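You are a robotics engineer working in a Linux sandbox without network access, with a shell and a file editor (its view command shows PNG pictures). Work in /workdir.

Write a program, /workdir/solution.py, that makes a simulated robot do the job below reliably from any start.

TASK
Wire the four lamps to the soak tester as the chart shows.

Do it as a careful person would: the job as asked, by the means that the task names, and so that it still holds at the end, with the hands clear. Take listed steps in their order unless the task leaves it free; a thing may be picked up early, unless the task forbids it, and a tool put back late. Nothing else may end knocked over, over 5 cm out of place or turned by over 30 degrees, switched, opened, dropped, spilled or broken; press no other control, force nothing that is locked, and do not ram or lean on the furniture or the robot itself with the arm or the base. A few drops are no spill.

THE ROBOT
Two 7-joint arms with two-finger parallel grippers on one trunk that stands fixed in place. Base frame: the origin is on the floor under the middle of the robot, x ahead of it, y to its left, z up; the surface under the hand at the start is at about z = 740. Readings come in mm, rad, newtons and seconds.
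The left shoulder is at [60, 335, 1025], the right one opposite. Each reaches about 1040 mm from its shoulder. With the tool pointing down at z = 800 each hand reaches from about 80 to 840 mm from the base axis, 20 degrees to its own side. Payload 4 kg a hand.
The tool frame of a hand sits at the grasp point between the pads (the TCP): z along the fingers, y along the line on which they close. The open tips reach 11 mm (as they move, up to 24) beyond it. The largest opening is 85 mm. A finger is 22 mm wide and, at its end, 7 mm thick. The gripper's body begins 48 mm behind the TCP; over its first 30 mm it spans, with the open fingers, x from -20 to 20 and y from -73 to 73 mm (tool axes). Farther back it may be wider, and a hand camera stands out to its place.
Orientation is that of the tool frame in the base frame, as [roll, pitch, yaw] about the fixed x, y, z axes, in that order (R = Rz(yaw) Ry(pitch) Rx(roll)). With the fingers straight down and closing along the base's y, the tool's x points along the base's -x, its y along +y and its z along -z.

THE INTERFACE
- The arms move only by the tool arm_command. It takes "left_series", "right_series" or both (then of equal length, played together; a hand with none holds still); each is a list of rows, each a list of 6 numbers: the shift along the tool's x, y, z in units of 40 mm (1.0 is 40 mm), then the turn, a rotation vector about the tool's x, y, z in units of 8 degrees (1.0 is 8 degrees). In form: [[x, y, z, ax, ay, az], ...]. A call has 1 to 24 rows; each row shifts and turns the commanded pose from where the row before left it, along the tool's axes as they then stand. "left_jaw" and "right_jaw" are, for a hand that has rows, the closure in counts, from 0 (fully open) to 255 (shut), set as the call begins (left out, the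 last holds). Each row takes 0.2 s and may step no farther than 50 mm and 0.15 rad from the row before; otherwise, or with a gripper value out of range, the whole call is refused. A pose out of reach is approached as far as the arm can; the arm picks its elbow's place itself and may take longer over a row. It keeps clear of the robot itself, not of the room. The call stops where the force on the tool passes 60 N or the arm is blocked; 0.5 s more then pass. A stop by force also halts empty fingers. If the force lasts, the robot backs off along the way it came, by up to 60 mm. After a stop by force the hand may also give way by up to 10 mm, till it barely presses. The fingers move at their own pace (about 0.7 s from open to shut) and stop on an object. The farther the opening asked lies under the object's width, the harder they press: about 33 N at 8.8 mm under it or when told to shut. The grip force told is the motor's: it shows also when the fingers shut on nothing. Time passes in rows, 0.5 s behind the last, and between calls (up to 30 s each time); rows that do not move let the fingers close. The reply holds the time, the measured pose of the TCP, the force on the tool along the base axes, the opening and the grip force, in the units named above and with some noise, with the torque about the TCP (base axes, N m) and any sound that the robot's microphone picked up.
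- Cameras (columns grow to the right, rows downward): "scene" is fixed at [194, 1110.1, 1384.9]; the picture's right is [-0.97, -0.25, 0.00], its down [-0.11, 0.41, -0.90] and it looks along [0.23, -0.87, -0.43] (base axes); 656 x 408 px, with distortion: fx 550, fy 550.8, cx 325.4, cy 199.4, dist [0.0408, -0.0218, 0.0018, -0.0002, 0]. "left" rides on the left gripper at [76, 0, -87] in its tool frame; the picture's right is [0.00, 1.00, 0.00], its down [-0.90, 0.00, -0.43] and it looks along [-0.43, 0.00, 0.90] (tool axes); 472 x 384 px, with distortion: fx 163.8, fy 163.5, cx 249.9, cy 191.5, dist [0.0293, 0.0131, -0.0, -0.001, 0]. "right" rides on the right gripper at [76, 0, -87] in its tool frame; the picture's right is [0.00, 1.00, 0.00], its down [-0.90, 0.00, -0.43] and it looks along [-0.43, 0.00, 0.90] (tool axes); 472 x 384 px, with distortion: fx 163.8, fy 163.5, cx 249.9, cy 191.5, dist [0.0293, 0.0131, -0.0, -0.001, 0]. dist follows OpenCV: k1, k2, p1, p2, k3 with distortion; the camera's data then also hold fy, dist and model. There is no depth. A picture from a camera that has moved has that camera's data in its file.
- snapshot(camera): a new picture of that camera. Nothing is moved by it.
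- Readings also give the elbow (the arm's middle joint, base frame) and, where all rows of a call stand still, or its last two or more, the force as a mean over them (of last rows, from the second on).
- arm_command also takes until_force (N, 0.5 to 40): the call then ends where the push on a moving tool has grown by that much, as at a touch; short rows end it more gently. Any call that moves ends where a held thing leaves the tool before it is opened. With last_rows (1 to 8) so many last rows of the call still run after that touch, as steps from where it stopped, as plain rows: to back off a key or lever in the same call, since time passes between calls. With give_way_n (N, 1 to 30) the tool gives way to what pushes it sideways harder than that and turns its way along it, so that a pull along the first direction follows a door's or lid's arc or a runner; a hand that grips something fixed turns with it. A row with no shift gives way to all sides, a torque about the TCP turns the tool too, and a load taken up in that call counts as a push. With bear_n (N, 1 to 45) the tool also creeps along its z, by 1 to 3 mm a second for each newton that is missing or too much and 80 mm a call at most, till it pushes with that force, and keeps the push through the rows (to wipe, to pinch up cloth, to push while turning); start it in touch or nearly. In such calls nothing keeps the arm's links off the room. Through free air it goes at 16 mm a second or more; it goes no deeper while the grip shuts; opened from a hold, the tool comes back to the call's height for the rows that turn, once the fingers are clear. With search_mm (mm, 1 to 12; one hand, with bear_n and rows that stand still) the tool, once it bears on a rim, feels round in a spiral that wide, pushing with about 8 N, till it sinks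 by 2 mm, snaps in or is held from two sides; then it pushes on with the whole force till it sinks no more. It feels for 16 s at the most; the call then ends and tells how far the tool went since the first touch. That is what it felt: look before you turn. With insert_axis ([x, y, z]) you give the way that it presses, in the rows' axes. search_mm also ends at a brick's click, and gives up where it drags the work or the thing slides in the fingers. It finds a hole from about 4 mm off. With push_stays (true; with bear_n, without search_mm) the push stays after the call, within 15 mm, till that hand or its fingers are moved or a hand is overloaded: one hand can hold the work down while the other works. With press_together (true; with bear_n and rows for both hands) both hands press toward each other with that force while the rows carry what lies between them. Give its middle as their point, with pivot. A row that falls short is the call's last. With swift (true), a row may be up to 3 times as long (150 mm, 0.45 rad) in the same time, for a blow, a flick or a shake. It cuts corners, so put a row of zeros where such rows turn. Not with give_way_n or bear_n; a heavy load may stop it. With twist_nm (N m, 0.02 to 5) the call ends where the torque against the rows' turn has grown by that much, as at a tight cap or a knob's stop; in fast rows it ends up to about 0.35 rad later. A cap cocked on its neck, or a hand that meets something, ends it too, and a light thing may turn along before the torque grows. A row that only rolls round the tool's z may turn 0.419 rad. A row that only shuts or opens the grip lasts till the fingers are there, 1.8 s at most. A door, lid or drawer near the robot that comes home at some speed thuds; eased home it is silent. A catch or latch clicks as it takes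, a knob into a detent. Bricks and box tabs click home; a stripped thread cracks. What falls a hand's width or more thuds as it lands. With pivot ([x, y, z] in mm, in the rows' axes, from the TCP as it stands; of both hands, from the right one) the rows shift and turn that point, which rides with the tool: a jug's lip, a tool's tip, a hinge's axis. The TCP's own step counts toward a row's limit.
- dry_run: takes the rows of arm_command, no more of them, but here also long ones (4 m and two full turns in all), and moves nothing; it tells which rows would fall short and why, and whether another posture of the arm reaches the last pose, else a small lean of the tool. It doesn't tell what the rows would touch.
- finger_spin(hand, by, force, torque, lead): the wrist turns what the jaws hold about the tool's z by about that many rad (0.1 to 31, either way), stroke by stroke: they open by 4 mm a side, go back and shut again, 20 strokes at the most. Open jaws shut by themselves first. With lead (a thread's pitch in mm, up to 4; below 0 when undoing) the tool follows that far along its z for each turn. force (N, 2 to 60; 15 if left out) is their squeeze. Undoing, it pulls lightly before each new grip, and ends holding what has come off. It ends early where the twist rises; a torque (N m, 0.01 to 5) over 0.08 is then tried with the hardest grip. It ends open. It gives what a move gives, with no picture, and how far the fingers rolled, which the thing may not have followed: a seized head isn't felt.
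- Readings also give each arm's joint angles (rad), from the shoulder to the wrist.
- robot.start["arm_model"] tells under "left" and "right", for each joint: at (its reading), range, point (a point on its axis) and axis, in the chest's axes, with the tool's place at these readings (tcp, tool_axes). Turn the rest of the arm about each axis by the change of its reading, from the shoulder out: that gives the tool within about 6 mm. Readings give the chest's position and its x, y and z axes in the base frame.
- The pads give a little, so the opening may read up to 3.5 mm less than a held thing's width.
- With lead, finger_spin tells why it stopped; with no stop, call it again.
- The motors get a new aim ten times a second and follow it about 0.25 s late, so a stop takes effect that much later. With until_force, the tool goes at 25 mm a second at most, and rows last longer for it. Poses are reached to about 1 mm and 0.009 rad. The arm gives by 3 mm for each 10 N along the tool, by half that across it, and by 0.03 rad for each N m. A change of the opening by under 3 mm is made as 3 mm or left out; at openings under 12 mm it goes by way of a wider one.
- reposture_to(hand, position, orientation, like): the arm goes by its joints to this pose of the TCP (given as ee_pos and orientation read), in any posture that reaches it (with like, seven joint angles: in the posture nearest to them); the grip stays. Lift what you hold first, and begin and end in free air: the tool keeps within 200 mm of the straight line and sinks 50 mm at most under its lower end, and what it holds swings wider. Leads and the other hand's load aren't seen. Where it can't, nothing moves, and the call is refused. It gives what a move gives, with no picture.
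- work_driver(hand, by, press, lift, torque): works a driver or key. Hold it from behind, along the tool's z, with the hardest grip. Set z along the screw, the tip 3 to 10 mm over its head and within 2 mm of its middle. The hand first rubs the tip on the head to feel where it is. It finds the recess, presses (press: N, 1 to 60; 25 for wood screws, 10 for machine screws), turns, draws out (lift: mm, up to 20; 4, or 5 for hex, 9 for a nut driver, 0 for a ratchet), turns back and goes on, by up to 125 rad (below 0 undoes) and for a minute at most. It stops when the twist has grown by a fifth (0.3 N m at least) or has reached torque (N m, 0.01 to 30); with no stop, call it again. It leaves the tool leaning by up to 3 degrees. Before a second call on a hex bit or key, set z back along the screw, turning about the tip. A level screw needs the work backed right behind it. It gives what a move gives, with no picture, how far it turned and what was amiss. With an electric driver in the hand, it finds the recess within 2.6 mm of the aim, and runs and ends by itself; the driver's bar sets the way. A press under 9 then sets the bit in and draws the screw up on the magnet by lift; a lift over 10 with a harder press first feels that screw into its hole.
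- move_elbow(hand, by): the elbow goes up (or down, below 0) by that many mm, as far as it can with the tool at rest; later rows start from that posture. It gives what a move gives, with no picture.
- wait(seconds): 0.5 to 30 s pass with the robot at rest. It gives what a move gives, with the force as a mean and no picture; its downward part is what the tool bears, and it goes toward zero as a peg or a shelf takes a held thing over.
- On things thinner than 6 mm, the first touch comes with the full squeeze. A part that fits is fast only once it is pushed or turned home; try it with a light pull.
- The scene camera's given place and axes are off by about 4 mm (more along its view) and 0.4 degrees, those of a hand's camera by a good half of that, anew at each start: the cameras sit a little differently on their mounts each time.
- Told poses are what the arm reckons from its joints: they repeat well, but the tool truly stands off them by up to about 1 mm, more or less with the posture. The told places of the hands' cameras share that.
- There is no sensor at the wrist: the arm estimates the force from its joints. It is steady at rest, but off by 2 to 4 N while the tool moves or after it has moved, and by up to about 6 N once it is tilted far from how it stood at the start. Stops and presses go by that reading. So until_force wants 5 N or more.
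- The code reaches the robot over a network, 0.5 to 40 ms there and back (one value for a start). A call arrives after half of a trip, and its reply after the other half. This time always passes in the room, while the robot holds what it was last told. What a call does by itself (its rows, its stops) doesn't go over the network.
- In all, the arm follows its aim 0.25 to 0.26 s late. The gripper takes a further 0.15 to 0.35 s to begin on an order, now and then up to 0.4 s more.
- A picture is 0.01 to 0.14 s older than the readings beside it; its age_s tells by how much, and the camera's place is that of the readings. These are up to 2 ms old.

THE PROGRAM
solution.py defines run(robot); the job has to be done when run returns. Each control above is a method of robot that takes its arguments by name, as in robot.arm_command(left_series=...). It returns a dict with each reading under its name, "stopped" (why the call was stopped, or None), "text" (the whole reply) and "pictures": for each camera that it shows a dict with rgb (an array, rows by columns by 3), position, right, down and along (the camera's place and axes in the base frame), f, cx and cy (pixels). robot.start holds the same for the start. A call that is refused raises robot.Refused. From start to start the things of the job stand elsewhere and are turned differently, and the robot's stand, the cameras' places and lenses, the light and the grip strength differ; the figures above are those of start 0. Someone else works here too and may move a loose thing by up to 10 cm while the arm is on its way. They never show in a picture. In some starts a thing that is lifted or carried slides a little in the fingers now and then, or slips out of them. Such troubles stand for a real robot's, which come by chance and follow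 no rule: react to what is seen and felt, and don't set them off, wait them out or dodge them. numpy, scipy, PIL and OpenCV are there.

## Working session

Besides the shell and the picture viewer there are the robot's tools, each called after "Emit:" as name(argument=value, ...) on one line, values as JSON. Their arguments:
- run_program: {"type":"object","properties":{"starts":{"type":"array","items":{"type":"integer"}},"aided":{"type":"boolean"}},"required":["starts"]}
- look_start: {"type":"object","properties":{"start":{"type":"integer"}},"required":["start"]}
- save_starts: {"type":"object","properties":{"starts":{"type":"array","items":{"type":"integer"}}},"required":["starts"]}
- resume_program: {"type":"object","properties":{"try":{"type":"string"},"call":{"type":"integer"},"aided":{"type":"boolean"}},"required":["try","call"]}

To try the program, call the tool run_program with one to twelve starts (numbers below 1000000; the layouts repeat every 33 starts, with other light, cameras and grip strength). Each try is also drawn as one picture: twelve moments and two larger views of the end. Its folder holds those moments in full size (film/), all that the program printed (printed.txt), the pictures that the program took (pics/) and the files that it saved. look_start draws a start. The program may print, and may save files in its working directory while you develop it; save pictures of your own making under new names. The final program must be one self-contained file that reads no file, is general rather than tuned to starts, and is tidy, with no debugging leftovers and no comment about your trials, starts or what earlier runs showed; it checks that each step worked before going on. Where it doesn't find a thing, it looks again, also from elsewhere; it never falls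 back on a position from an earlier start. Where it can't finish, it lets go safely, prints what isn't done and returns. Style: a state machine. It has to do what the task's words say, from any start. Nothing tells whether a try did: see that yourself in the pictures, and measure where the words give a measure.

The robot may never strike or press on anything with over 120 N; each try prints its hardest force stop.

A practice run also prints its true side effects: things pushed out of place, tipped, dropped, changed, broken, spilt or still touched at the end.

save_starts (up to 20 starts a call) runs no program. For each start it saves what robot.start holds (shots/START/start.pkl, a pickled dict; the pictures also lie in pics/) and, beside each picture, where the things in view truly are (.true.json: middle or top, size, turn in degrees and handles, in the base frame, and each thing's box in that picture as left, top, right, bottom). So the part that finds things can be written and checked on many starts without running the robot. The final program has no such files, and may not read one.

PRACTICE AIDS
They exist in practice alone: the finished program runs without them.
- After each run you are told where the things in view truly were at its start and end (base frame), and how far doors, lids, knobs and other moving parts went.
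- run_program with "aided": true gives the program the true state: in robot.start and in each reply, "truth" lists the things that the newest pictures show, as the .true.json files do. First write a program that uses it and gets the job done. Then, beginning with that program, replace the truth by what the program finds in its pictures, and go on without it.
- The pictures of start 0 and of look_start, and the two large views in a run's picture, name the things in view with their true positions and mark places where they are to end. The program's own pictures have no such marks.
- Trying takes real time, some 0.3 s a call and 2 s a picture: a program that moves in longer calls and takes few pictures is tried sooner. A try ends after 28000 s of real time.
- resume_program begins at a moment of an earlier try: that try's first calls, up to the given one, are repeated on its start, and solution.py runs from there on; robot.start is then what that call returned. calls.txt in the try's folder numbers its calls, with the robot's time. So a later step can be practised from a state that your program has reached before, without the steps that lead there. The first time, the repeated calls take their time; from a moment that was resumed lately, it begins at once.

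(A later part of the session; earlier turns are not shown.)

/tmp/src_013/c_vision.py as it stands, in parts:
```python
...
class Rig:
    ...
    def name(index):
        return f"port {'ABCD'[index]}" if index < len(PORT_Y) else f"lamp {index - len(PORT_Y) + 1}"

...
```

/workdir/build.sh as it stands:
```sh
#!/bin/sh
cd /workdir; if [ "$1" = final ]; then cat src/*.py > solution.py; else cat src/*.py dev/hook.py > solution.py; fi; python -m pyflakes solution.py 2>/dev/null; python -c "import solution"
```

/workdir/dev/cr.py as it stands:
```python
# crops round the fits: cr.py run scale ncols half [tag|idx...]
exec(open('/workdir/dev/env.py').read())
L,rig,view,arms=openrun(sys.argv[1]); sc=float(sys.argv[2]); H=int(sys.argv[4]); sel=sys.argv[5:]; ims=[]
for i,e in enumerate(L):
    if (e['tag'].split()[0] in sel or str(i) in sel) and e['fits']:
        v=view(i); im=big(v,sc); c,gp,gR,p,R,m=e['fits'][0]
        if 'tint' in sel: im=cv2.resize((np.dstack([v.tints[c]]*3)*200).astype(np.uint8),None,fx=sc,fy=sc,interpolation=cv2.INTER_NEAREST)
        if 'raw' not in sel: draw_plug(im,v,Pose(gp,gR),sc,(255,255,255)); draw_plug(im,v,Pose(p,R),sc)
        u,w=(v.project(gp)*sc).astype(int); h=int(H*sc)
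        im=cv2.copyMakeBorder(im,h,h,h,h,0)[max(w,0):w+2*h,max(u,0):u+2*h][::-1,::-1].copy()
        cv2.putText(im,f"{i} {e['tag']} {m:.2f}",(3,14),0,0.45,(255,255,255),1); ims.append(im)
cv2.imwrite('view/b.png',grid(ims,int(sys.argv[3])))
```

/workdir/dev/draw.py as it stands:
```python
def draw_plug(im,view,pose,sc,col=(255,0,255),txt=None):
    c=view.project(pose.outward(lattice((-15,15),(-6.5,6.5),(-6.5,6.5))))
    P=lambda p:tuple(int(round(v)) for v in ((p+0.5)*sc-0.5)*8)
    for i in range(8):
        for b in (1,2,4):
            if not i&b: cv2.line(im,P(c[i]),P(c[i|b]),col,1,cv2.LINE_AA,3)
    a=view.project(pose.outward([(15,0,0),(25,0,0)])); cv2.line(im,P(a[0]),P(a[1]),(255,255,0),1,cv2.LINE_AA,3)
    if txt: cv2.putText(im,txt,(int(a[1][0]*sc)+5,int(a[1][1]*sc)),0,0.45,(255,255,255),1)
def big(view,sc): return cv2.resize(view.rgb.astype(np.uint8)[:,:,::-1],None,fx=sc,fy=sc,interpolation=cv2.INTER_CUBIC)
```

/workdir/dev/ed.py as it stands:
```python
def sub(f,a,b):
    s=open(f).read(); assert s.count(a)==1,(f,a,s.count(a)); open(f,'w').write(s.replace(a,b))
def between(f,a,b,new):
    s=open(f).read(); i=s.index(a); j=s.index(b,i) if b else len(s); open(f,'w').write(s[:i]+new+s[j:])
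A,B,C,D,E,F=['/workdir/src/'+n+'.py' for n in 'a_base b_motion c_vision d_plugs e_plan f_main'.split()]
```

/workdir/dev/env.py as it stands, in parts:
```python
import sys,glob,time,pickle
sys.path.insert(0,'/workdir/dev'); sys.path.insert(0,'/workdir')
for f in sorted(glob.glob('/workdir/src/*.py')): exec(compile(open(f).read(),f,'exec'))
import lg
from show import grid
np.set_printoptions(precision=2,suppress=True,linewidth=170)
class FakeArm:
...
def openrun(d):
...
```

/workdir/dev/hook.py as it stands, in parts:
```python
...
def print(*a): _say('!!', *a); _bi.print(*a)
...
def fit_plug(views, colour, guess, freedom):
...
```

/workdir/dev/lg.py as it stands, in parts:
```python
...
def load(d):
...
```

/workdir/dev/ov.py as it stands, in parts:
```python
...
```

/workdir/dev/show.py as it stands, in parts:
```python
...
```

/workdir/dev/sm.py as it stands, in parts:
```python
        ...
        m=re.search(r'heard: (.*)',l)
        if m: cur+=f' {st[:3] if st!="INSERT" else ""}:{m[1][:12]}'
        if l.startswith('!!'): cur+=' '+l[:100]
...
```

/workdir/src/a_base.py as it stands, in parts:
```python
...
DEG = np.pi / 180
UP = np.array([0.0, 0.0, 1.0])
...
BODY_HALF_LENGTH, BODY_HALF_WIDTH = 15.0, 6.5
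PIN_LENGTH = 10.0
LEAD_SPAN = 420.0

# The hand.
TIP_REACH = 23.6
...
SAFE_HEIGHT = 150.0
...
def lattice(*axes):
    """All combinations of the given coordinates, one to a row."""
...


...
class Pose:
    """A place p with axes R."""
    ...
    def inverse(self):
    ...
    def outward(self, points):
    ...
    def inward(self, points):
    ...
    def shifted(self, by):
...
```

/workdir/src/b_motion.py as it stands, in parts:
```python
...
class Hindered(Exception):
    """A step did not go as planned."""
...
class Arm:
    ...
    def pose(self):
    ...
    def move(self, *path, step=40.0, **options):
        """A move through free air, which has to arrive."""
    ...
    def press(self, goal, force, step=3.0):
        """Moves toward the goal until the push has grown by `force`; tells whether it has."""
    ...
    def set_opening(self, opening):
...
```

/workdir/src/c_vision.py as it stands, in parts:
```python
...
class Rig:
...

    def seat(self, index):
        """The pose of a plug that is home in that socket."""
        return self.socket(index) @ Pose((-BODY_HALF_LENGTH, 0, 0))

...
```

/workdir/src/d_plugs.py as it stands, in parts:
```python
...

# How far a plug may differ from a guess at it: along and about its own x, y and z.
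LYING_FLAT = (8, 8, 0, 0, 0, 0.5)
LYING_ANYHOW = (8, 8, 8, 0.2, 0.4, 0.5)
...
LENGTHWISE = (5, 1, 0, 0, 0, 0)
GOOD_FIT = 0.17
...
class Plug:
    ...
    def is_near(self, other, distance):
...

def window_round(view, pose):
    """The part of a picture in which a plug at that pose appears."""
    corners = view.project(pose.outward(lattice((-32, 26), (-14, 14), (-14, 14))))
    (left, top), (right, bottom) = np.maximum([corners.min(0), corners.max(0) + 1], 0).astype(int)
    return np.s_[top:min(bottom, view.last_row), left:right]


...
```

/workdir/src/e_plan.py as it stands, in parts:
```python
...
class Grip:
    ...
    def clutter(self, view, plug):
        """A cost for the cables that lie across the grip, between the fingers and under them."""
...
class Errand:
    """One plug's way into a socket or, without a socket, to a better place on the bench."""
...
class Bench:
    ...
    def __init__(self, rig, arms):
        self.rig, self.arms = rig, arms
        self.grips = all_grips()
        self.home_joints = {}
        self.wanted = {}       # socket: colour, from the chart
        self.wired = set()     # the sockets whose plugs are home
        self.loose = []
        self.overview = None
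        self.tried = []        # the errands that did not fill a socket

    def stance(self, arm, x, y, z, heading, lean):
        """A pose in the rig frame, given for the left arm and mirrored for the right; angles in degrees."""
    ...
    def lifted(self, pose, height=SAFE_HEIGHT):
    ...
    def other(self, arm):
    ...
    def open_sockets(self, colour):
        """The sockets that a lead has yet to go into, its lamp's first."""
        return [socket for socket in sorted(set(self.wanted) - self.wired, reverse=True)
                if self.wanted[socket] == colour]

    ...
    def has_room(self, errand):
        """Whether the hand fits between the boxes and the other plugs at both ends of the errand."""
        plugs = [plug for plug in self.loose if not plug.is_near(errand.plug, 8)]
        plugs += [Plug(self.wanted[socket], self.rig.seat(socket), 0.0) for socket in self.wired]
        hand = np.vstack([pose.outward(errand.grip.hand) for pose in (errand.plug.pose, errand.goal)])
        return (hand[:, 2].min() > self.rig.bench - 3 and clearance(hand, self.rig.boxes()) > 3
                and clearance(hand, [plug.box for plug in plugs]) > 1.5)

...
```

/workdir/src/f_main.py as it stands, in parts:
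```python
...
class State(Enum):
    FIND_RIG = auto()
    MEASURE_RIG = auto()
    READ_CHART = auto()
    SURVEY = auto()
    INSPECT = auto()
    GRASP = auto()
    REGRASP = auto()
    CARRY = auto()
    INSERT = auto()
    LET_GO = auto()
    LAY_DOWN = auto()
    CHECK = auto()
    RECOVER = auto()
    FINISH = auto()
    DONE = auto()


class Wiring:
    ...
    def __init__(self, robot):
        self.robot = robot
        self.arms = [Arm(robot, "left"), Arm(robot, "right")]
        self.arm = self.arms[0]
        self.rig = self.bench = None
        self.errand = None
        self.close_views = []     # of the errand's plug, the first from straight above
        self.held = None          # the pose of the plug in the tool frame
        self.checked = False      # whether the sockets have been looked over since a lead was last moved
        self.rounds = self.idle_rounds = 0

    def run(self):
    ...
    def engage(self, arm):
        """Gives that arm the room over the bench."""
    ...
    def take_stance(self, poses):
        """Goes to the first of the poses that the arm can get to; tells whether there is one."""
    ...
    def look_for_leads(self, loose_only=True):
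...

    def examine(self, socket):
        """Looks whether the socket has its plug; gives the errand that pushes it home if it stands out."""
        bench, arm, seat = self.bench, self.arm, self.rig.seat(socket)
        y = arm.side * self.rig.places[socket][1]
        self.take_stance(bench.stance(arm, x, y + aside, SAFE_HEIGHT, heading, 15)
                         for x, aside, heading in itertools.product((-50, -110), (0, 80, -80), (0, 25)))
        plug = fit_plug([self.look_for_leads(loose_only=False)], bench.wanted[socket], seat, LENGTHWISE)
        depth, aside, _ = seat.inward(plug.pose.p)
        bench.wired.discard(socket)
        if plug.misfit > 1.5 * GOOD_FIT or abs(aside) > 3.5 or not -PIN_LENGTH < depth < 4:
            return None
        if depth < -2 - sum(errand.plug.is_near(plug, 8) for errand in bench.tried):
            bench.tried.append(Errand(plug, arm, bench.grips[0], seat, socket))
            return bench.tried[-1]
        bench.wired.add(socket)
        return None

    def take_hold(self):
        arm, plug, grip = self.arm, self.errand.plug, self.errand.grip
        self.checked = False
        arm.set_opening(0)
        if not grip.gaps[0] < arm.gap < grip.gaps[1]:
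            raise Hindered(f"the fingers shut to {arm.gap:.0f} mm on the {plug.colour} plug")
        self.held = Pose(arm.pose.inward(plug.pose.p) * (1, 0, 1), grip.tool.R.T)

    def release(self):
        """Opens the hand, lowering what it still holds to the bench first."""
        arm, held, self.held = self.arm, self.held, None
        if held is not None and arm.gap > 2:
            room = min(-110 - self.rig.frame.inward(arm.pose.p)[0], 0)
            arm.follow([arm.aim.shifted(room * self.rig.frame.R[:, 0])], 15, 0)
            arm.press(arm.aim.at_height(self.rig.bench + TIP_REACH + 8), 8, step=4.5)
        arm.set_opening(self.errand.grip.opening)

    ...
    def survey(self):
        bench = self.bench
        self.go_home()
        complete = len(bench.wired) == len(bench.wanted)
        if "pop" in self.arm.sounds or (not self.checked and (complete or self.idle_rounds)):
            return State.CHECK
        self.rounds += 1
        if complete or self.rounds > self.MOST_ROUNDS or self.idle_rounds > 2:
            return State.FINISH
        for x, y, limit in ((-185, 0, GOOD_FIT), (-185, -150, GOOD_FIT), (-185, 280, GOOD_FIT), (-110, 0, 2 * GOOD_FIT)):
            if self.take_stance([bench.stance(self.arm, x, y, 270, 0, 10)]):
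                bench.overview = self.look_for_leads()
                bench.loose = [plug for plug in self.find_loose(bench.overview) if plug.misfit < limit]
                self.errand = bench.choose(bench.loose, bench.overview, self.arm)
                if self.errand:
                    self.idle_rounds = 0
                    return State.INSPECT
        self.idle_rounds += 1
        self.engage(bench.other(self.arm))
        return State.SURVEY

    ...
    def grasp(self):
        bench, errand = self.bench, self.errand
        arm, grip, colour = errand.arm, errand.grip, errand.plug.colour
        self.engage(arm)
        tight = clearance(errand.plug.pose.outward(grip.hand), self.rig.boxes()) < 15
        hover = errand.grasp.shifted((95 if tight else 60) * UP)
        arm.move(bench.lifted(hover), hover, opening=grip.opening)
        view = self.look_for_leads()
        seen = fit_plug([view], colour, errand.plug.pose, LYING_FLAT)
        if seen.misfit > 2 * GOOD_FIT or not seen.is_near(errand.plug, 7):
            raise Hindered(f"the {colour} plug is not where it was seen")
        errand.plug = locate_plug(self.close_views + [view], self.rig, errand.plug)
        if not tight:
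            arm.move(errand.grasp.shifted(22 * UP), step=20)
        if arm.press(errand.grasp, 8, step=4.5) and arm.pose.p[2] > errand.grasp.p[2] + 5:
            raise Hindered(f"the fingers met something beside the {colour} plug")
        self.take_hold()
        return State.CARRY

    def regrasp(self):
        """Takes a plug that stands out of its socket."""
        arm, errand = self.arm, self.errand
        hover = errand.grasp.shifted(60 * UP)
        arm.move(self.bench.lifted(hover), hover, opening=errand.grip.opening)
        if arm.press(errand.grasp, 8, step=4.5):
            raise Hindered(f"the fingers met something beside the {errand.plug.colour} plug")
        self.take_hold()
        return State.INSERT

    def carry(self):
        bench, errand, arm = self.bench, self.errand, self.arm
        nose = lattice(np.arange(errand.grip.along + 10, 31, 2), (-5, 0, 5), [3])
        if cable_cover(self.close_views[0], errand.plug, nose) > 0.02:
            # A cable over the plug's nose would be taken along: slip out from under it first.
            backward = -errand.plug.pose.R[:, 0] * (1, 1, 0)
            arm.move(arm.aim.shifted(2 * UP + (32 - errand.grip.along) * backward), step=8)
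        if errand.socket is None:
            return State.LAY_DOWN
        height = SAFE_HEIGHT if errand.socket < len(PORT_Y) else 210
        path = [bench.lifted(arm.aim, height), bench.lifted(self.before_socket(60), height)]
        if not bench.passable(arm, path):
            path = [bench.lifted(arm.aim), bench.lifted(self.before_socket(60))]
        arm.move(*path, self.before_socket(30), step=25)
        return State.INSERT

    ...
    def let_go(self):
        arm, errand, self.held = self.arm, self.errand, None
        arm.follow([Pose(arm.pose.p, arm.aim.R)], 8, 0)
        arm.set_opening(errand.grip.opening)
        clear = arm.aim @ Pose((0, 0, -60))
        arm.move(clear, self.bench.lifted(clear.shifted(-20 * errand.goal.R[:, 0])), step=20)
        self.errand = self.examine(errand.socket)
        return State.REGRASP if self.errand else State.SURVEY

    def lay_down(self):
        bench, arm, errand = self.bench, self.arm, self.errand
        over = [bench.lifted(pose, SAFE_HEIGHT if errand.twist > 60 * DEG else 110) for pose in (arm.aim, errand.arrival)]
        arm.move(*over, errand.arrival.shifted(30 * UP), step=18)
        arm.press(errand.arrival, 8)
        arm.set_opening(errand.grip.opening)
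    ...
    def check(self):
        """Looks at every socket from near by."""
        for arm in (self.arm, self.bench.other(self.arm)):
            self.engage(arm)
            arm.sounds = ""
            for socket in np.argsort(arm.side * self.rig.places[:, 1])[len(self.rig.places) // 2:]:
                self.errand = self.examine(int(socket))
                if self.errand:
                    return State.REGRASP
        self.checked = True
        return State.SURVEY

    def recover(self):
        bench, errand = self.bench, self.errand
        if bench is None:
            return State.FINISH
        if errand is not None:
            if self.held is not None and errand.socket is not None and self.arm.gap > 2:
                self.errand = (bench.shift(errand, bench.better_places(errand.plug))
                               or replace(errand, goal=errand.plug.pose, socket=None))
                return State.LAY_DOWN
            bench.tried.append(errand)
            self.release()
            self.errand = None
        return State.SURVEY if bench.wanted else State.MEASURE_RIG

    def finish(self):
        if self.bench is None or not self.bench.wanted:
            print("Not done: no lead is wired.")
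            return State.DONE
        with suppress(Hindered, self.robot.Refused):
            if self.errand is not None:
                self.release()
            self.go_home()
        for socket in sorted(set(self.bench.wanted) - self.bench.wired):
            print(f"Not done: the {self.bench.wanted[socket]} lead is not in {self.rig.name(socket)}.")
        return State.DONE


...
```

```bash
cd /workdir && python dev/sm.py runs/015_start4; grep "locate" runs/015_start4/log.txt | cut -c1-130; grep -A60 "^CHECK" runs/015_start4/log.txt | grep "fit " | cut -c1-100; python dev/ov.py runs/015_start4 2.2 3
```

```text
== runs/015_start4

y>7 R0 (-108,55,-68) #34/p12 T[0.0 0.5 1.3]90 :snap
y>2 R11 (-62,51,68) #57/p18 T[-1.8 -0.0 0.9]90 :snap
b>N R0 (-114,-156,101)->(-135,90,99) #80/p24
b>4 L0 (-136,91,94) #99/p28 T[-0.0 -0.4 1.0]90 :snap
b>1 R2 (-60,-95,-49) #125/p34 T[0.4 0.1 1.0]92 :snap
g>5 L3 (-240,-102,86) #149/p40 T[0.7 0.0 1.2]90 :snap
g>3 R0 (-82,-131,-40) #176/p46 T[0.9 0.3 1.0]90 :snap
r>N L18 (-199,33,-74)->(-105,120,-45) #201/p52
r>6 R3 (-215,46,-68) #220/p56 CAR:pop T[-0.2 0.3 1.1]90 :snap
g>N L18 (-82,150,39)->(-105,210,50) #265/p70
g>5 L0 (-105,209,50) #281/p74 T[-0.0 0.0 1.1]90 :snap
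r>0 L0 (-94,124,33) #303/p80 T[0.2 -0.2 1.7]89 :snap !! wired 8 rounds 13 t 530.9
   locate 2 yellow 0.015 z6.5 p-0 raw[-107.7 54.4 7.1][9.9 -0.9 -68.6] truth [0.1 -0.5 0.4] tilt 90
   locate 3 yellow 0.016 z6.5 p-0 raw[-107.7 54.5 6.9][9.2 -0.5 -68.3] truth [-0.0 -0.5 0.4] tilt 90
   locate 2 yellow 0.015 z6.5 p-0 raw[-61.6 50.7 7.1][-10.1 -0.8 68.4] truth [-1.4 0.1 0.4] tilt 90
   locate 3 yellow 0.014 z6.5 p-0 raw[-61.6 50.7 7.1][-9.7 -0.8 68.4] truth [-1.5 0.1 0.4] tilt 90
   locate 2 blue 0.018 z6.5 p-0 raw[-113.9 -156.3 6.9][-10.2 -0.8 100.7] truth [-0.3 0.4 0.4] tilt 90
   locate 3 blue 0.020 z6.5 p-0 raw[-113.7 -156.4 6.6][-9.2 0.0 100.1] truth [-0.2 0.6 0.4] tilt 90
   locate 2 blue 0.016 z6.5 p-0 raw[-135.7 90.9 6.4][-11.9 -0.6 93.9] truth [-0.6 -0.5 1.4] tilt 90
   locate 3 blue 0.018 z6.5 p-0 raw[-135.6 90.8 6.3][-10.4 0.1 93.5] truth [-0.6 -0.4 1.4] tilt 90
   locate 2 blue 0.010 z10.7 p17 raw[-59.6 -95.1 10.7][7.9 17.2 -49.0] truth [0.6 -0.1 0.4] tilt 75
   locate 3 blue 0.011 z10.8 p17 raw[-59.6 -95.1 10.8][7.9 16.8 -49.1] truth [0.6 -0.1 0.3] tilt 75
   locate 2 green 0.020 z6.5 p-0 raw[-240.2 -102.3 7.0][-10.6 -0.6 85.6] truth [-0.4 -0.1 0.4] tilt 90
   locate 3 green 0.024 z6.5 p-0 raw[-240.0 -102.4 6.6][-9.2 0.2 85.1] truth [-0.3 0.2 0.4] tilt 90
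   locate 2 green 0.026 z6.5 p-0 raw[-81.5 -130.6 7.1][9.8 -1.2 -39.9] truth [0.3 0.1 0.4] tilt 90
   locate 3 green 0.025 z6.5 p-0 raw[-81.6 -130.5 7.0][9.1 -0.6 -39.5] truth [0.4 0.0 0.4] tilt 90
   locate 2 red 0.074 z6.5 p-0 raw[-198.6 33.2 4.2][-0.4 1.7 -73.9] truth [0.9 0.1 0.4] tilt 90
   locate 3 red 0.126 z6.5 p-0 raw[-198.7 33.2 4.3][-0.2 1.7 -74.0] truth [1.0 0.3 0.4] tilt 90
   locate 2 red 0.064 z6.5 p-0 raw[-215.2 45.9 7.1][11.5 -1.3 -67.5] truth [0.5 -0.2 0.4] tilt 90
   locate 3 red 0.059 z6.5 p-0 raw[-215.1 46.0 6.9][9.9 -0.4 -66.9] truth [0.6 -0.4 0.4] tilt 90
   locate 2 green 0.032 z6.5 p-0 raw[-81.7 149.6 7.2][7.6 -4.8 38.6] truth [0.2 -0.6 0.4] tilt 90
   locate 3 green 0.033 z6.5 p-0 raw[-81.5 149.4 6.6][-8.7 -3.3 38.0] truth [0.2 -0.3 0.4] tilt 90
   locate 2 green 0.020 z6.5 p-0 raw[-104.9 209.1 6.0][-9.8 -0.6 50.2] truth [0.6 -0.5 0.4] tilt 90
   locate 3 green 0.021 z6.5 p-0 raw[-104.8 209.2 6.0][-9.1 -0.8 50.2] truth [0.5 -0.5 0.4] tilt 90
   locate 2 red 0.018 z6.5 p-0 raw[-93.8 123.5 7.0][-11.2 1.3 33.0] truth [0.4 -0.5 1.4] tilt 88
   locate 3 red 0.020 z6.5 p-0 raw[-93.9 123.6 7.1][-9.8 1.5 32.8] truth [0.4 -0.6 1.4] tilt 88
   fit yellow 0.020 d[0.1 0.3 0.0][0.0 0.0 0.0] truth [0.8 0.3 0.9] tilt 90
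   fit green 0.061 d[-1.5 1.6 0.0][0.0 0.0 0.0] truth [-1.2 1.3 0.9] tilt 89
   fit red 0.019 d[0.1 -0.3 0.0][0.0 0.0 0.0] truth [1.0 0.0 0.7] tilt 91
   fit yellow 0.021 d[-0.4 0.6 0.0][0.0 0.0 0.0] truth [0.7 0.5 0.9] tilt 91
   fit blue 0.042 d[-1.9 0.8 0.0][0.0 0.0 0.0] truth [0.8 0.3 -0.1] tilt 92
   fit red inf d[0.0 0.0 0.0][0.0 0.0 0.0] truth [-79.2 49.3 -34.1] tilt 89
   fit green inf d[0.0 0.0 0.0][0.0 0.0 0.0] truth [-65.8 -55.8 -35.2] tilt 90
   fit blue 0.029 d[0.1 0.3 0.0][0.0 0.0 0.0] truth [1.1 0.3 0.9] tilt 90
   fit blue 0.037 d[-1.5 0.9 0.0][0.0 0.0 0.0] truth [0.8 0.3 -0.1] tilt 92
   fit red 0.023 d[-0.2 0.2 0.0][0.0 0.0 0.0] truth [0.8 0.3 0.9] tilt 91
   fit green 0.030 d[-0.2 0.6 0.0][0.0 0.0 0.0] truth [1.2 0.2 0.8] tilt 91
   fit blue 0.025 d[0.2 0.1 0.0][0.0 0.0 0.0] truth [1.1 0.3 0.9] tilt 90
   fit yellow 0.019 d[0.4 -0.2 0.0][0.0 0.0 0.0] truth [0.8 0.3 0.9] tilt 90
   fit green 0.049 d[-1.4 1.6 0.0][0.0 0.0 0.0] truth [-1.2 1.3 0.9] tilt 89
   fit red 0.021 d[0.7 0.0 0.0][0.0 0.0 0.0] truth [1.0 0.0 0.7] tilt 91
   fit yellow 0.020 d[0.1 0.6 0.0][0.0 0.0 0.0] truth [0.7 0.5 0.9] tilt 91
```

View /workdir/view/a.png

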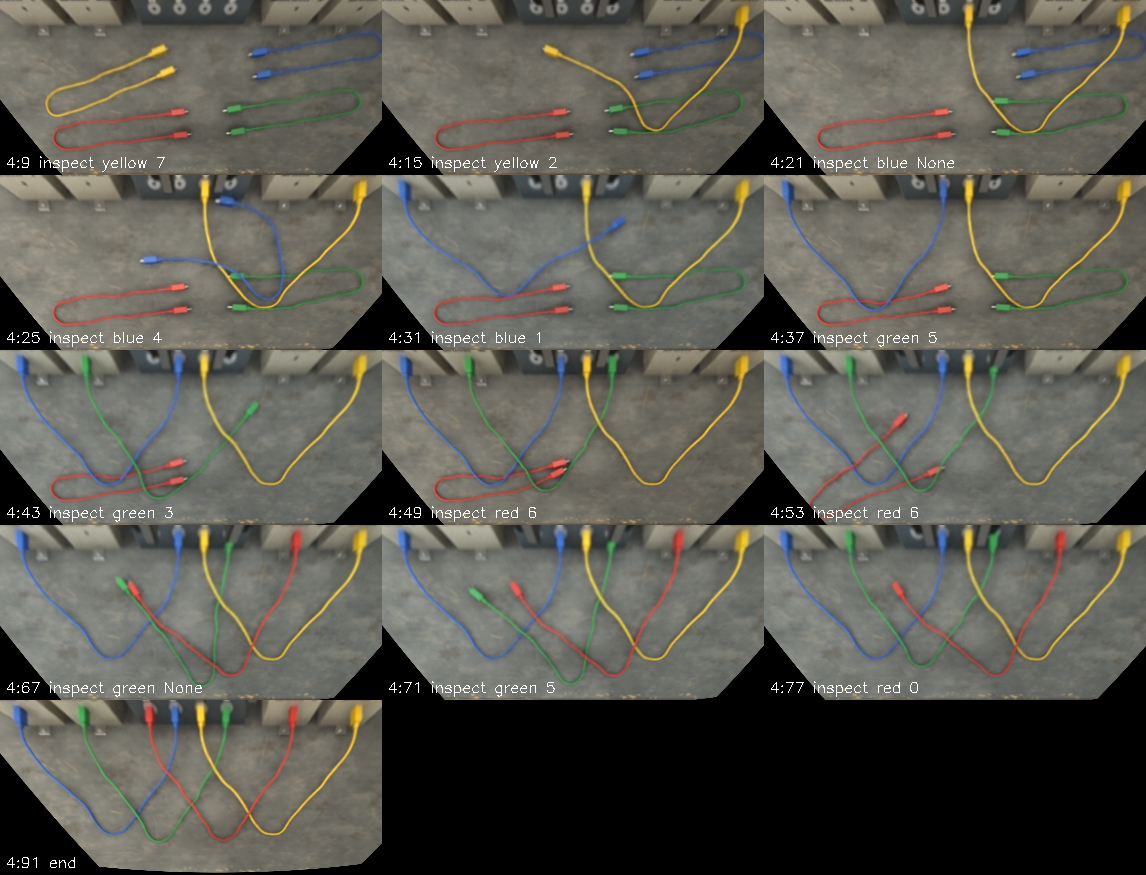

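```bash
cd /workdir && cat > dev/t7.py <<'E'
exec(open('/workdir/dev/env.py').read())
L,rig,view,arms=openrun('runs/015_start4')
sets=[]
for i,e in enumerate(L):
    if e['tag'].startswith('grasp') and e['fits']:
        c,gp,gR,p,R,m=e['fits'][-1]; sets.append(([view(i-2),view(i-1),view(i)],c,Pose(p,R)))
chk=[]
for i,e in enumerate(L):
    if e['tag'].split()[0] in('let_go','check') and e['fits']:
        c,gp,gR,p,R,m=e['fits'][-1]
        o=min([o for o in e['truth'] if o['name']==c+' plug'],key=lambda o:np.linalg.norm(gp-o['centre']))
        if m<1: chk.append(([view(i)],c,Pose(gp,gR),o['centre'][0]-712,e['cam'][0]+c[0]+f"{rig.frame.inward(gp)[1]:.0f}"))
for W,r in ((6.5,0),(6.5,1.5),(6.5,2.5),(6.5,3.5),(6.5,5),(6.5,6.5)):
    def outline_gaps(pose, camera, rays):
        rays = rays @ pose.R
        slant, gaps = np.abs(rays), []
        for middle, length, width, rr in ((0, 15, W, r), (-20, 5, 3.1,0), (-29, 4, 1.9,0), (20, 5, 2.3,0)):
            moment = np.abs(np.cross(pose.inward(camera) - (middle, 0, 0), rays))
            reach = slant[:, [1, 2, 0]] * (width-rr, length, width) + slant[:, [2, 0, 1]] * (width-rr, width, length)
            gaps.append(((moment - reach) / np.sqrt(1.000001 - rays ** 2)-(rr,0,0)).max(1))
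        return gaps
    f=[fit_plug(v,c,p,(8,8,8,0,0.4,0.5)) for v,c,p in sets]
    g=[fit_plug(v,c,p,LYING_ANYHOW) for v,c,p in sets]
    print(W,r,np.median([x.misfit for x in f]).round(4),np.median([x.pose.p[2]-rig.bench for x in f]).round(2),np.median([x.misfit for x in g]).round(4),np.median([abs(x.pose.R[2,1])/DEG for x in g]).round(1))
    if r in(0,2.5):
        d={}
        for v,c,p,t,n in chk: d.setdefault(n[1:],[]).append(f"{n[0]}{p.inward(fit_plug(v,c,p,LENGTHWISE).pose.p)[0]:.1f}/{t:.0f}")
        print(d)
E
python dev/t7.py; python dev/cr.py runs/015_start4 5 4 26 83 84 85 86 87 88 89 90 raw
```

```text
6.5 0 0.0313 6.81 0.0202 9.1
{'y-330': ['r-0.4/0', 'r-1.1/0', 'r-0.5/0'], 'y-25': ['r-1.3/0', 'r-0.3/0', 'r-0.4/0'], 'b330': ['l0.5/0', 'l0.7/0', 'l0.2/0'], 'b25': ['r-2.4/0', 'l-1.3/0', 'l-1.1/0'], 'g205': ['l0.1/0', 'l0.2/0', 'l0.4/0'], 'g-75': ['r-1.0/0', 'r-2.0/-2', 'r-1.9/-2'], 'r-205': ['r-0.1/0', 'r-0.9/0', 'r-0.2/0'], 'r75': ['l0.0/0', 'l-0.1/0']}
6.5 1.5 0.0234 6.92 0.0176 8.0
6.5 2.5 0.0239 6.97 0.0206 7.1
{'y-330': ['r-0.4/0', 'r-1.0/0', 'r-0.4/0'], 'y-25': ['r-1.3/0', 'r-0.3/0', 'r-0.4/0'], 'b330': ['l0.6/0', 'l0.7/0', 'l0.2/0'], 'b25': ['r-2.4/0', 'l-1.3/0', 'l-1.1/0'], 'g205': ['l0.2/0', 'l0.2/0', 'l0.4/0'], 'g-75': ['r-1.0/0', 'r-2.0/-2', 'r-1.9/-2'], 'r-205': ['r-0.1/0', 'r-0.9/0', 'r-0.2/0'], 'r75': ['l0.0/0', 'l0.2/0']}
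6.5 3.5 0.029 7.03 0.0272 6.5
6.5 5 0.0445 7.12 0.043 7.6
6.5 6.5 0.0662 7.29 0.0612 29.5
```

View /workdir/view/b.png

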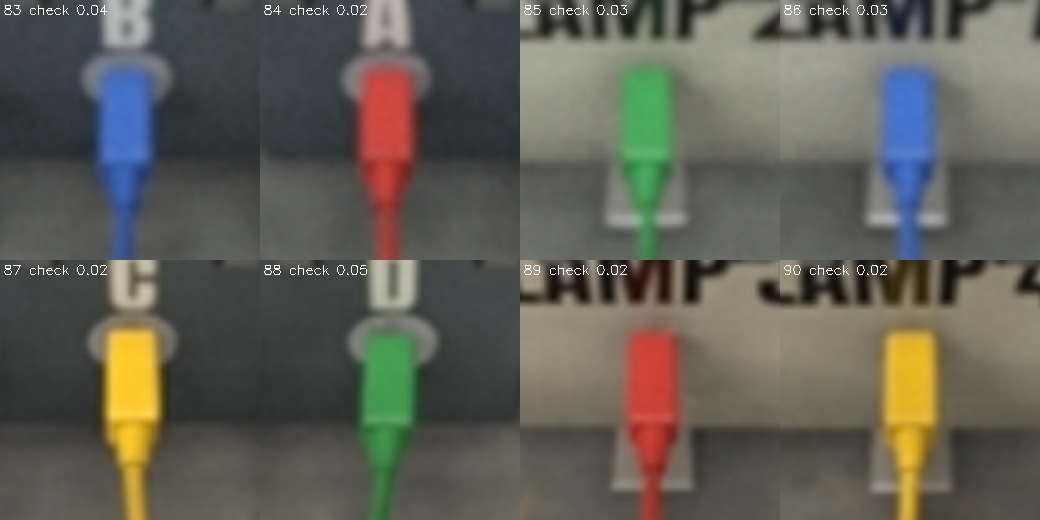

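```bash
cd /workdir && python - <<'E'
exec(open('dev/ed.py').read())
between(D,"def outline_gaps(","def window_round",'''def outline_gaps(pose, camera, rays):
    """How far each ray passes outside each of a plug's parts."""
    rays = rays @ pose.R
    slant, gaps = np.abs(rays), []
    for middle, length, width, rounding in PLUG_PARTS:
        moment = np.abs(np.cross(pose.inward(camera) - (middle, 0, 0), rays))
        reach = (slant[:, [1, 2, 0]] * (width - rounding, length, width)
                 + slant[:, [2, 0, 1]] * (width - rounding, width, length))
        gaps.append(((moment - reach) / np.sqrt(1.000001 - rays ** 2) - (rounding, 0, 0)).max(1))
    return gaps


''')
sub(D,"# How far a plug may differ",'''# Body, sleeve, cable end and pin: the middle along x, half the length, half the width, the edges' radius.
PLUG_PARTS = ((0, BODY_HALF_LENGTH, BODY_HALF_WIDTH, 1.7), (-20, 5, 3.1, 0), (-29, 4, 1.9, 0), (20, 5, 2.3, 0))

# How far a plug may differ''')
sub(E,"        self.wired = set()     # the sockets whose plugs are home\n","        self.wired = {}        # socket: how far its plug was last seen to stand out\n")
sub(E,"sorted(set(self.wanted) - self.wired, reverse=True)","sorted(self.wanted.keys() - self.wired, reverse=True)")
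sub(F,"    REGRASP = auto()\n","")
sub(F,"    CHECK = auto()\n","    CHECK = auto()\n    PRESS_HOME = auto()\n")
sub(F,"        self.rounds = self.idle_rounds = 0\n","        self.tugged = set()       # the sockets whose plugs may have been pulled at since they went home\n        self.rounds = self.idle_rounds = 0\n")
between(F,"    def examine(self, socket):","    def take_hold(self):",'''    def examine(self, socket):
        """Looks from near by whether the socket has its plug, and gives the view."""
        bench, arm, seat = self.bench, self.arm, self.rig.seat(socket)
        y = arm.side * self.rig.places[socket][1]
        self.take_stance(bench.stance(arm, x, y + aside, SAFE_HEIGHT, heading, 15)
                         for x, aside, heading in itertools.product((-50, -110), (0, 80, -80), (0, 25)))
        view = self.look_for_leads(loose_only=False)
        plug = fit_plug([view], bench.wanted[socket], seat, LENGTHWISE)
        ahead, aside, _ = seat.inward(plug.pose.p)
        bench.wired.pop(socket, None)
        if plug.misfit < 1.5 * GOOD_FIT and abs(aside) < 3.5 and -PIN_LENGTH < ahead < 4:
            bench.wired[socket] = -ahead
        return view

''')
sub(F,'''        self.checked = False
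        arm.set_opening(0)''','''        arm.set_opening(0)''')
between(F,"    def regrasp(self):","    def carry(self):","")
sub(F,'''        nose = lattice(np.arange(errand.grip.along''','''        self.checked, self.tugged = False, set(bench.wired)
        nose = lattice(np.arange(errand.grip.along''')
between(F,"        complete = len(bench.wired)","        for x, y, limit in",'''        if "pop" in self.arm.sounds or (self.idle_rounds and not self.checked):
            return State.CHECK
        self.rounds += 1
        if self.rounds > self.MOST_ROUNDS or self.idle_rounds > 2:
            return State.FINISH
        if len(bench.wired) == len(bench.wanted):
            return State.PRESS_HOME if self.tugged else State.FINISH
''')
sub(F,'''        self.errand = self.examine(errand.socket)
        return State.REGRASP if self.errand else State.SURVEY
''','''        self.examine(errand.socket)
        self.tugged.discard(errand.socket)
        if self.bench.wired.get(errand.socket, np.inf) > HOME_LEEWAY:
            self.tugged.add(errand.socket)
            raise Hindered(f"the {errand.plug.colour} plug is not home in {self.rig.name(errand.socket)}")
        self.errand = None
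        return State.SURVEY
''')
between(F,"            for socket in np.argsort(arm.side","    def recover(self):",'''            for socket in self.rig.sockets_on(arm.side):
                self.examine(socket)
        self.checked = True
        return State.SURVEY

    def press_home(self):
        """Pushes a plug in once more: a lead that was dragged across its own may have drawn it out a little."""
        bench, rig = self.bench, self.rig
        arm, socket = next((arm, socket) for arm in (self.arm, bench.other(self.arm))
                           for socket in rig.sockets_on(arm.side) if socket in self.tugged)
        self.tugged.remove(socket)
        self.engage(arm)
        view = self.examine(socket)
        plug = Plug(bench.wanted[socket], rig.seat(socket) @ Pose((-bench.wired.get(socket, 0), 0, 0)), 0.0)
        errands = [Errand(plug, arm, grip, rig.seat(socket), socket) for grip in bench.grips if grip.plugs_in]
        errands.sort(key=lambda errand: errand.grip.cost + errand.grip.clutter(view, plug))
        errand = self.errand = next(filter(bench.feasible, errands), None) if socket in bench.wired else None
        if errand is None:
            return State.SURVEY
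        hover = errand.grasp.shifted(40 * UP)
        arm.move(bench.lifted(hover), hover, opening=errand.grip.opening)
        self.take_hold()
        arm.press(arm.aim.shifted(25 * errand.goal.R[:, 0]), 20)
        return State.LET_GO

''')
sub(F,'''        if arm.press(errand.grasp, 8, step=4.5) and arm.pose.p[2] > errand.grasp.p[2] + 5:
            raise Hindered(f"the fingers met something beside the {colour} plug")
        self.take_hold()''','''        self.take_hold()''')
between(F,"    def take_hold(self):","    def release(self):",'''    def take_hold(self):
        """Lowers the fingers gently round the errand's plug, and shuts them."""
        arm, plug, grip, grasp = self.arm, self.errand.plug, self.errand.grip, self.errand.grasp
        if arm.press(grasp, 8, step=4.5) and arm.pose.p[2] > grasp.p[2] + 5:
            raise Hindered(f"the fingers met something beside the {plug.colour} plug")
        arm.set_opening(0)
        if not grip.gaps[0] < arm.gap < grip.gaps[1]:
            raise Hindered(f"the fingers shut to {arm.gap:.0f} mm on the {plug.colour} plug")
        self.held = Pose(arm.pose.inward(plug.pose.p) * (1, 0, 1), grip.tool.R.T)

''')
sub(F,'''        for socket in sorted(set(self.bench.wanted) - self.bench.wired):
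            print(f"Not done: the {self.bench.wanted[socket]} lead is not in {self.rig.name(socket)}.")
''','''        for socket, colour in sorted(self.bench.wanted.items()):
            if self.bench.wired.get(socket, np.inf) > HOME_LEEWAY:
                print(f"Not done: the {colour} lead is not home in {self.rig.name(socket)}.")
''')
sub(A,"LEAD_SPAN = 420.0\n","LEAD_SPAN = 420.0\nHOME_LEEWAY = 3.5\n")
sub(C,'''    def seat(self, index):''','''    def sockets_on(self, side):
        """The sockets to the left (1) or to the right (-1) of the middle, from the middle outward."""
        return np.argsort(side * self.places[:, 1])[len(self.places) // 2:].tolist()

    def seat(self, index):''')
sub(E,'''        plugs = [plug for plug in self.loose if not plug.is_near(errand.plug, 8)]
        plugs += [Plug(self.wanted[socket], self.rig.seat(socket), 0.0) for socket in self.wired]
''','''        seated = [Plug(self.wanted[socket], self.rig.seat(socket), 0.0) for socket in self.wired]
        plugs = [plug for plug in self.loose + seated if not plug.is_near(errand.plug, 11)]
''')
sub(F,'''        if len(bench.wired) == len(bench.wanted):
''','''        if len(bench.wired) == len(bench.wanted):
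            bench.loose = []
''')
sub('dev/sm.py',"""cur+=f' {st[:3] if st!="INSERT" else ""}:{m[1][:12]}'""","""cur+=f' {st[:3] if st!="INSERT" else ""}:{m[1].split(" |")[0][:12]}'""")
E
./build.sh; grep -n "^CHECK" -A1 runs/015_start4/log.txt | cut -c1-80
```

```text
372:CHECK
373-  #237 t388 r 6  p[-50.2 -24.1 149.5] F[-0 -2 1] g22.8 
--
500:CHECK
501-  #318 t506 l 6  p[-49.7 25.5 149.6] F[-1 -1 1] g22.8 
```

Emit:
run_program(starts=[26], aided=true)

```text
start 26: the program ran to its end; ended at 714 s after 432 calls; force stops 0; side effects: none; picture: runs/016_start26/film.png
truly, at the start (base frame, mm): red lead middle [542.0, 290.0, 744.0]; red plug middle [448.0, 161.0, 746.0], turned 98.0 degrees; red plug middle [493.0, 139.0, 746.0], turned 47.0 degrees; blue lead middle [687.0, -200.0, 780.0]; blue plug middle [600.0, -87.0, 746.0], turned 19.0 degrees; blue plug middle [643.0, -61.0, 746.0], turned 126.0 degrees; yellow lead middle [490.0, 291.0, 743.0]; yellow plug middle [545.0, 146.0, 747.0], turned -61.0 degrees; yellow plug middle [599.0, 169.0, 746.0], turned 140.0 degrees; green lead middle [563.0, -188.0, 742.0]; green plug middle [499.0, -43.0, 746.0], turned -12.0 degrees; green plug middle [547.0, -30.0, 746.0], turned 4.0 degrees
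truly, at the end (base frame, mm): red lead middle [628.0, 38.0, 763.0]; red plug middle [712.0, -125.0, 782.0], turned -119.0 degrees; red plug middle [712.0, 155.0, 782.0], turned -90.0 degrees; blue lead middle [616.0, 205.0, 756.0]; blue plug middle [712.0, 410.0, 782.0], turned -112.0 degrees; blue plug middle [712.0, 105.0, 782.0], turned 90.0 degrees; yellow lead middle [657.0, -56.0, 757.0]; yellow plug middle [712.0, 55.0, 782.0], turned -104.0 degrees; yellow plug middle [712.0, -250.0, 782.0], turned 132.0 degrees; green lead middle [573.0, 148.0, 757.0]; green plug middle [712.0, 285.0, 782.0], turned 141.0 degrees; green plug middle [712.0, 5.0, 782.0], turned -68.0 degrees
SURVEY: the right arm did not arrive: out of reach
SURVEY: the right arm did not arrive: out of reach
SURVEY: the right arm did not arrive: out of reach
SURVEY: the right arm did not arrive: out of reach
SURVEY: the right arm did not arrive: out of reach
SURVEY: the right arm did not arrive: out of reach
SURVEY: the right arm did not arrive: out of reach
SURVEY: the right arm did not arrive: out of reach
SURVEY: the right arm did not arrive: out of reach
SURVEY: the right arm did not arrive: out of reach
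SURVEY: the right arm did not arrive: out of reach
SURVEY: the right arm did not arrive: out of reach
SURVEY: the right arm did not arrive: out of reach
INSERT: the red plug did not go into lamp 3
GRASP: the fingers shut to 18 mm on the red plug
wired 8 rounds 21 t 714.4
```

```bash
cd /workdir && python dev/sm.py runs/016_start26 | cut -c1-200; grep -n -m1 -B14 -A8 "out of reach" runs/016_start26/log.txt | cut -c1-220; python dev/ov.py runs/016_start26 2.2 3
```

```text
== runs/016_start26

b>N R0 (-127,-167,121)->(-165,-30,117) #35/p12
b>4 L0 (-165,-30,118) #54/p16 T[0.1 -1.0 0.2]90 :snap
b>1 L10 (-96,-80,-80) #83/p22 T[0.6 -1.1 0.7]90 :snap
y>N L0 (-127,90,-58)->(-105,-30,-64) #107/p28
y>7 R0 (-105,-30,-63) #126/p32 T[0.5 -0.0 0.8]92 :snap
y>N R8 (-277,1,-143)->(-195,-30,-122) #150/p38 !! SURVEY: the right arm did not arrive: out of reach !! SURVEY: the right arm did not arrive: out of reach !! SURVEY: the right arm did not arrive: out 
y>2 R0 (-212,-29,-109) #179/p42 T[0.6 0.1 1.0]91 :snap
g>5 L0 (-226,-121,105) #204/p48 T[-0.4 -0.7 0.7]90 :snap
g>3 L0 (-127,-112,-22) #227/p54 T[0.7 -1.0 1.4]90 :snap
r>6 L1 (-253,12,157) #249/p60 T[0.1 -0.4 3.5]105 T[-0.3 -0.7 3.3]104 T[-0.5 -1.0 4.2]106 !! INSERT: the red plug did not go into lamp 3
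r>6 R0 (-267,-129,-177) #287/p67 !! GRASP: the fingers shut to 18 mm on the red plug
r>6 R0 (-262,-5,173) #301/p71 T[-0.1 -0.4 0.6]90 :snap
r>0 L0 (-268,-145,-179) #327/p77 T[0.3 -0.7 0.7]90 :snap !! wired 8 rounds 21 t 714.4
241-   locate 2 yellow 0.018 z8.9 p7 raw[-277.2 1.0 9.1][-0.2 6.1 -143.1] truth [-0.0 0.1 -0.2] tilt 84
242-GRASP yellow None right grip 8 k [-277.3 1.1 8.9][0.0 6.7 -143.3] -> [-195.0 -30.0 6.5][0.0 0.0 -122.2]
243-  #149 t273 r 5 t_jaw=129 p[-271.2 -12.0 92.7] F[-1 1 -0] g42.0 
244-  #150 pic 38 right
245-   locate 3 yellow 0.021 z8.2 p7 raw[-277.4 1.0 8.3][-6.6 6.6 -143.3] truth [-0.2 0.1 0.4] tilt 84
246-  #151 t274 r 3  p[-271.4 -11.5 53.4] F[1 0 -0] g42.0 
247-  #152 t276 r 5 force=8 p[-271.6 -11.2 31.5] F[-1 0 -1] g41.6 
248-  #153 t277 r 1 t_jaw=255 p[-271.6 -11.3 32.1] F[-1 1 1] g30.0 
249-CARRY
250-LAY_DOWN
251-  #154 t281 r 15  p[-183.6 -37.9 60.7] F[1 1 1] g30.0 
252-  #155 t283 r 11 force=8 p[-183.2 -37.7 31.2] F[2 -0 -0] g30.0 
253-  #156 t284 r 1 t_jaw=129 p[-182.9 -37.7 30.1] F[2 0 0] g41.6 
254-SURVEY
255:  #157 t286 r 24  p[-183.6 -41.6 163.5] F[2 0 0] g41.6 right hand out of reach, approached as far as the arm can: row 7 (row 7: joint 6 at its end (1 is at the shoul
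256-!! SURVEY: the right arm did not arrive: out of reach
257-RECOVER
258-SURVEY
259-  #158 t287 r 24  p[-184.8 -41.8 164.4] F[2 1 1] g41.6 right hand out of reach, approached as far as the arm can: row 2 (row 2: joint 6 at its end (1 is at the shoul
260-!! SURVEY: the right arm did not arrive: out of reach
261-RECOVER
262-SURVEY
263-  #159 t288 r 24  p[-184.7 -41.7 164.5] F[1 2 1] g41.6 right hand out of reach, approached as far as the arm can: row 2 (row 2: joint 6 at its end (1 is at the shoul
```

View /workdir/view/a.png

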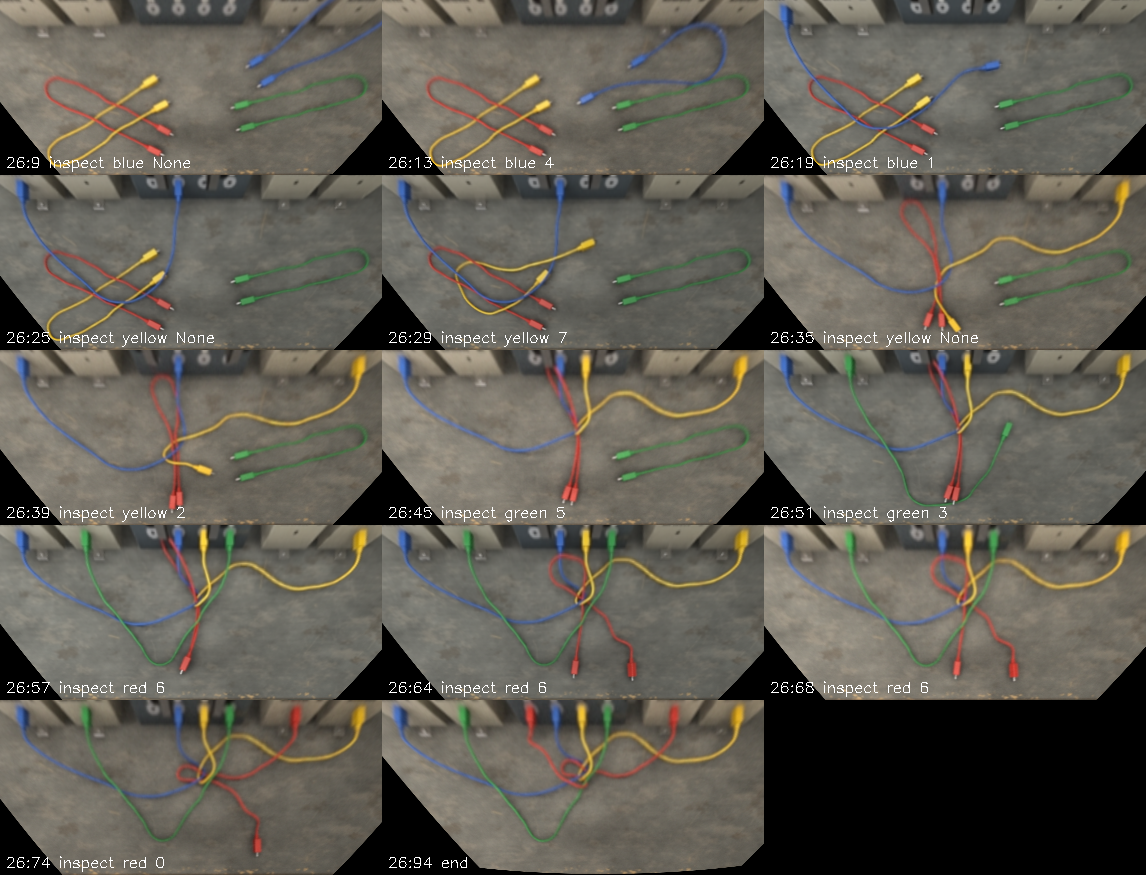

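```bash
cd /workdir && python - <<'E'
exec(open('/workdir/dev/env.py').read())
L,rig,view,arms=openrun('runs/016_start26')
for i in range(33,43):
    e=L[i]; c=e['cam']; r=e['rep']; T=rig.frame.inverse()@Pose(r[c+'_ee_pos'],Rotation.from_euler('xyz',r[c+'_orientation']).as_matrix())
    print(i,e['tag'],c,T.p.round(),round(np.arctan2(-T.R[0,1],T.R[1,1])/DEG),r[c+'_joint angles'],r[c+'_elbow'])
s=pickle.load(open('shots/26/start.pkl','rb')); print(s['arm_model']['right']['range'])
E
grep -n "#15[7-9]\|#16[0-9]\|#17[0-2]" runs/016_start26/log.txt | cut -c1-100; grep -n "^ *15[78]\b" runs/016_start26/calls.txt | cut -c1-400
```

```text
33 insert yellow 7 right [ -52. -330.   63.] 0 [0.044, 0.852, -0.176, 1.417, 0.255, 0.686, 2.808] [375.9, -321.9, 1302.9]
34 let_go yellow 7 right [ -50. -330.  150.] 0 [0.037, 0.714, -0.201, 1.389, 0.246, 0.806, 2.819] [335.1, -326.1, 1342.9]
35 survey right [-185.    1.  270.] 0 [0.686, 0.738, -0.188, 0.918, 0.258, 1.381, 2.29] [281.8, -155.0, 1337.1]
36 inspect yellow None right [-332.   73.  150.] 127 [1.134, 0.794, 0.508, 1.272, -0.578, 1.187, -1.457] [193.2, -59.1, 1318.2]
37 inspect yellow None right [-235.  -57.  150.] 127 [0.62, 0.801, 0.361, 1.326, -0.752, 1.306, -0.97] [310.0, -158.0, 1316.0]
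38 grasp yellow None right [-271.  -12.   93.] 127 [0.672, 0.815, 0.286, 1.539, -0.911, 1.026, -0.792] [303.9, -142.9, 1311.9]
39 survey right [-186.    0.  270.] 0 [0.756, 0.728, -0.024, 0.923, 0.145, 1.368, 2.344] [267.0, -142.1, 1339.0]
40 inspect yellow 2 right [-242. -114.  150.] -110 [0.881, 0.757, 0.408, 1.311, -0.176, 1.264, 0.735] [250.1, -109.3, 1328.8]
41 inspect yellow 2 right [ -72. -173.  150.] -110 [0.553, 1.061, 0.408, 0.653, -0.216, 1.58, 0.913] [377.1, -142.0, 1228.0]
42 grasp yellow 2 right [-209.  -21.   87.] -109 [0.899, 1.047, 0.396, 0.908, -0.234, 1.408, 0.641] [291.8, -47.0, 1233.0]
[[-3.05433, 3.05433], [-2.19911, 2.19911], [-3.05433, 3.05433], [0.03491, 2.53073], [-3.05433, 3.05433], [-2.04204, 2.04204], [-3.05433, 3.05433]]
255:  #157 t286 r 24  p[-183.6 -41.6 163.5] F[2 0 0] g41.6 right hand out of reach, approached as fa
259:  #158 t287 r 24  p[-184.8 -41.8 164.4] F[2 1 1] g41.6 right hand out of reach, approached as fa
263:  #159 t288 r 24  p[-184.7 -41.7 164.5] F[1 2 1] g41.6 right hand out of reach, approached as fa
267:  #160 t289 r 24  p[-185.0 -42.5 164.3] F[1 1 1] g41.6 right hand out of reach, approached as fa
271:  #161 t290 r 24  p[-185.4 -42.5 164.0] F[2 -1 1] g41.6 right hand out of reach, approached as f
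275:  #162 t291 r 24  p[-186.2 -43.6 165.5] F[2 0 -2] g41.6 right hand out of reach, approached as f
279:  #163 t292 r 24  p[-187.5 -44.2 166.7] F[2 1 -2] g41.6 right hand out of reach, approached as f
283:  #164 t293 r 24  p[-189.7 -45.4 167.5] F[1 1 0] g41.6 right hand out of reach, approached as fa
287:  #165 t294 r 24  p[-190.7 -47.4 168.5] F[2 -1 1] g41.6 right hand out of reach, approached as f
291:  #166 t295 r 24  p[-192.5 -49.5 171.4] F[1 2 1] g41.6 right hand out of reach, approached as fa
295:  #167 t296 r 24  p[-194.0 -50.9 172.4] F[2 0 -0] g41.6 right hand out of reach, approached as f
299:  #168 t297 r 24  p[-195.2 -52.1 173.6] F[0 2 0] g41.6 right hand out of reach, approached as fa
303:  #169 t298 r 23  p[-196.4 -53.5 178.0] F[0 1 1] g41.6 right hand out of reach, approached as fa
307:  #170 t303 r 22  p[-185.5 -69.9 270.0] F[1 0 -0] g41.6 
308:  #171 t305 r reposture_to  p[-185.3 -70.3 269.5] F[0 1 1] g41.6 
309:  #172 t306 r 3  p[-185.5 0.1 269.8] F[-0 -0 0] g41.6 
157:157 286.4 s arm_command
158:158 287.3 s arm_command
```

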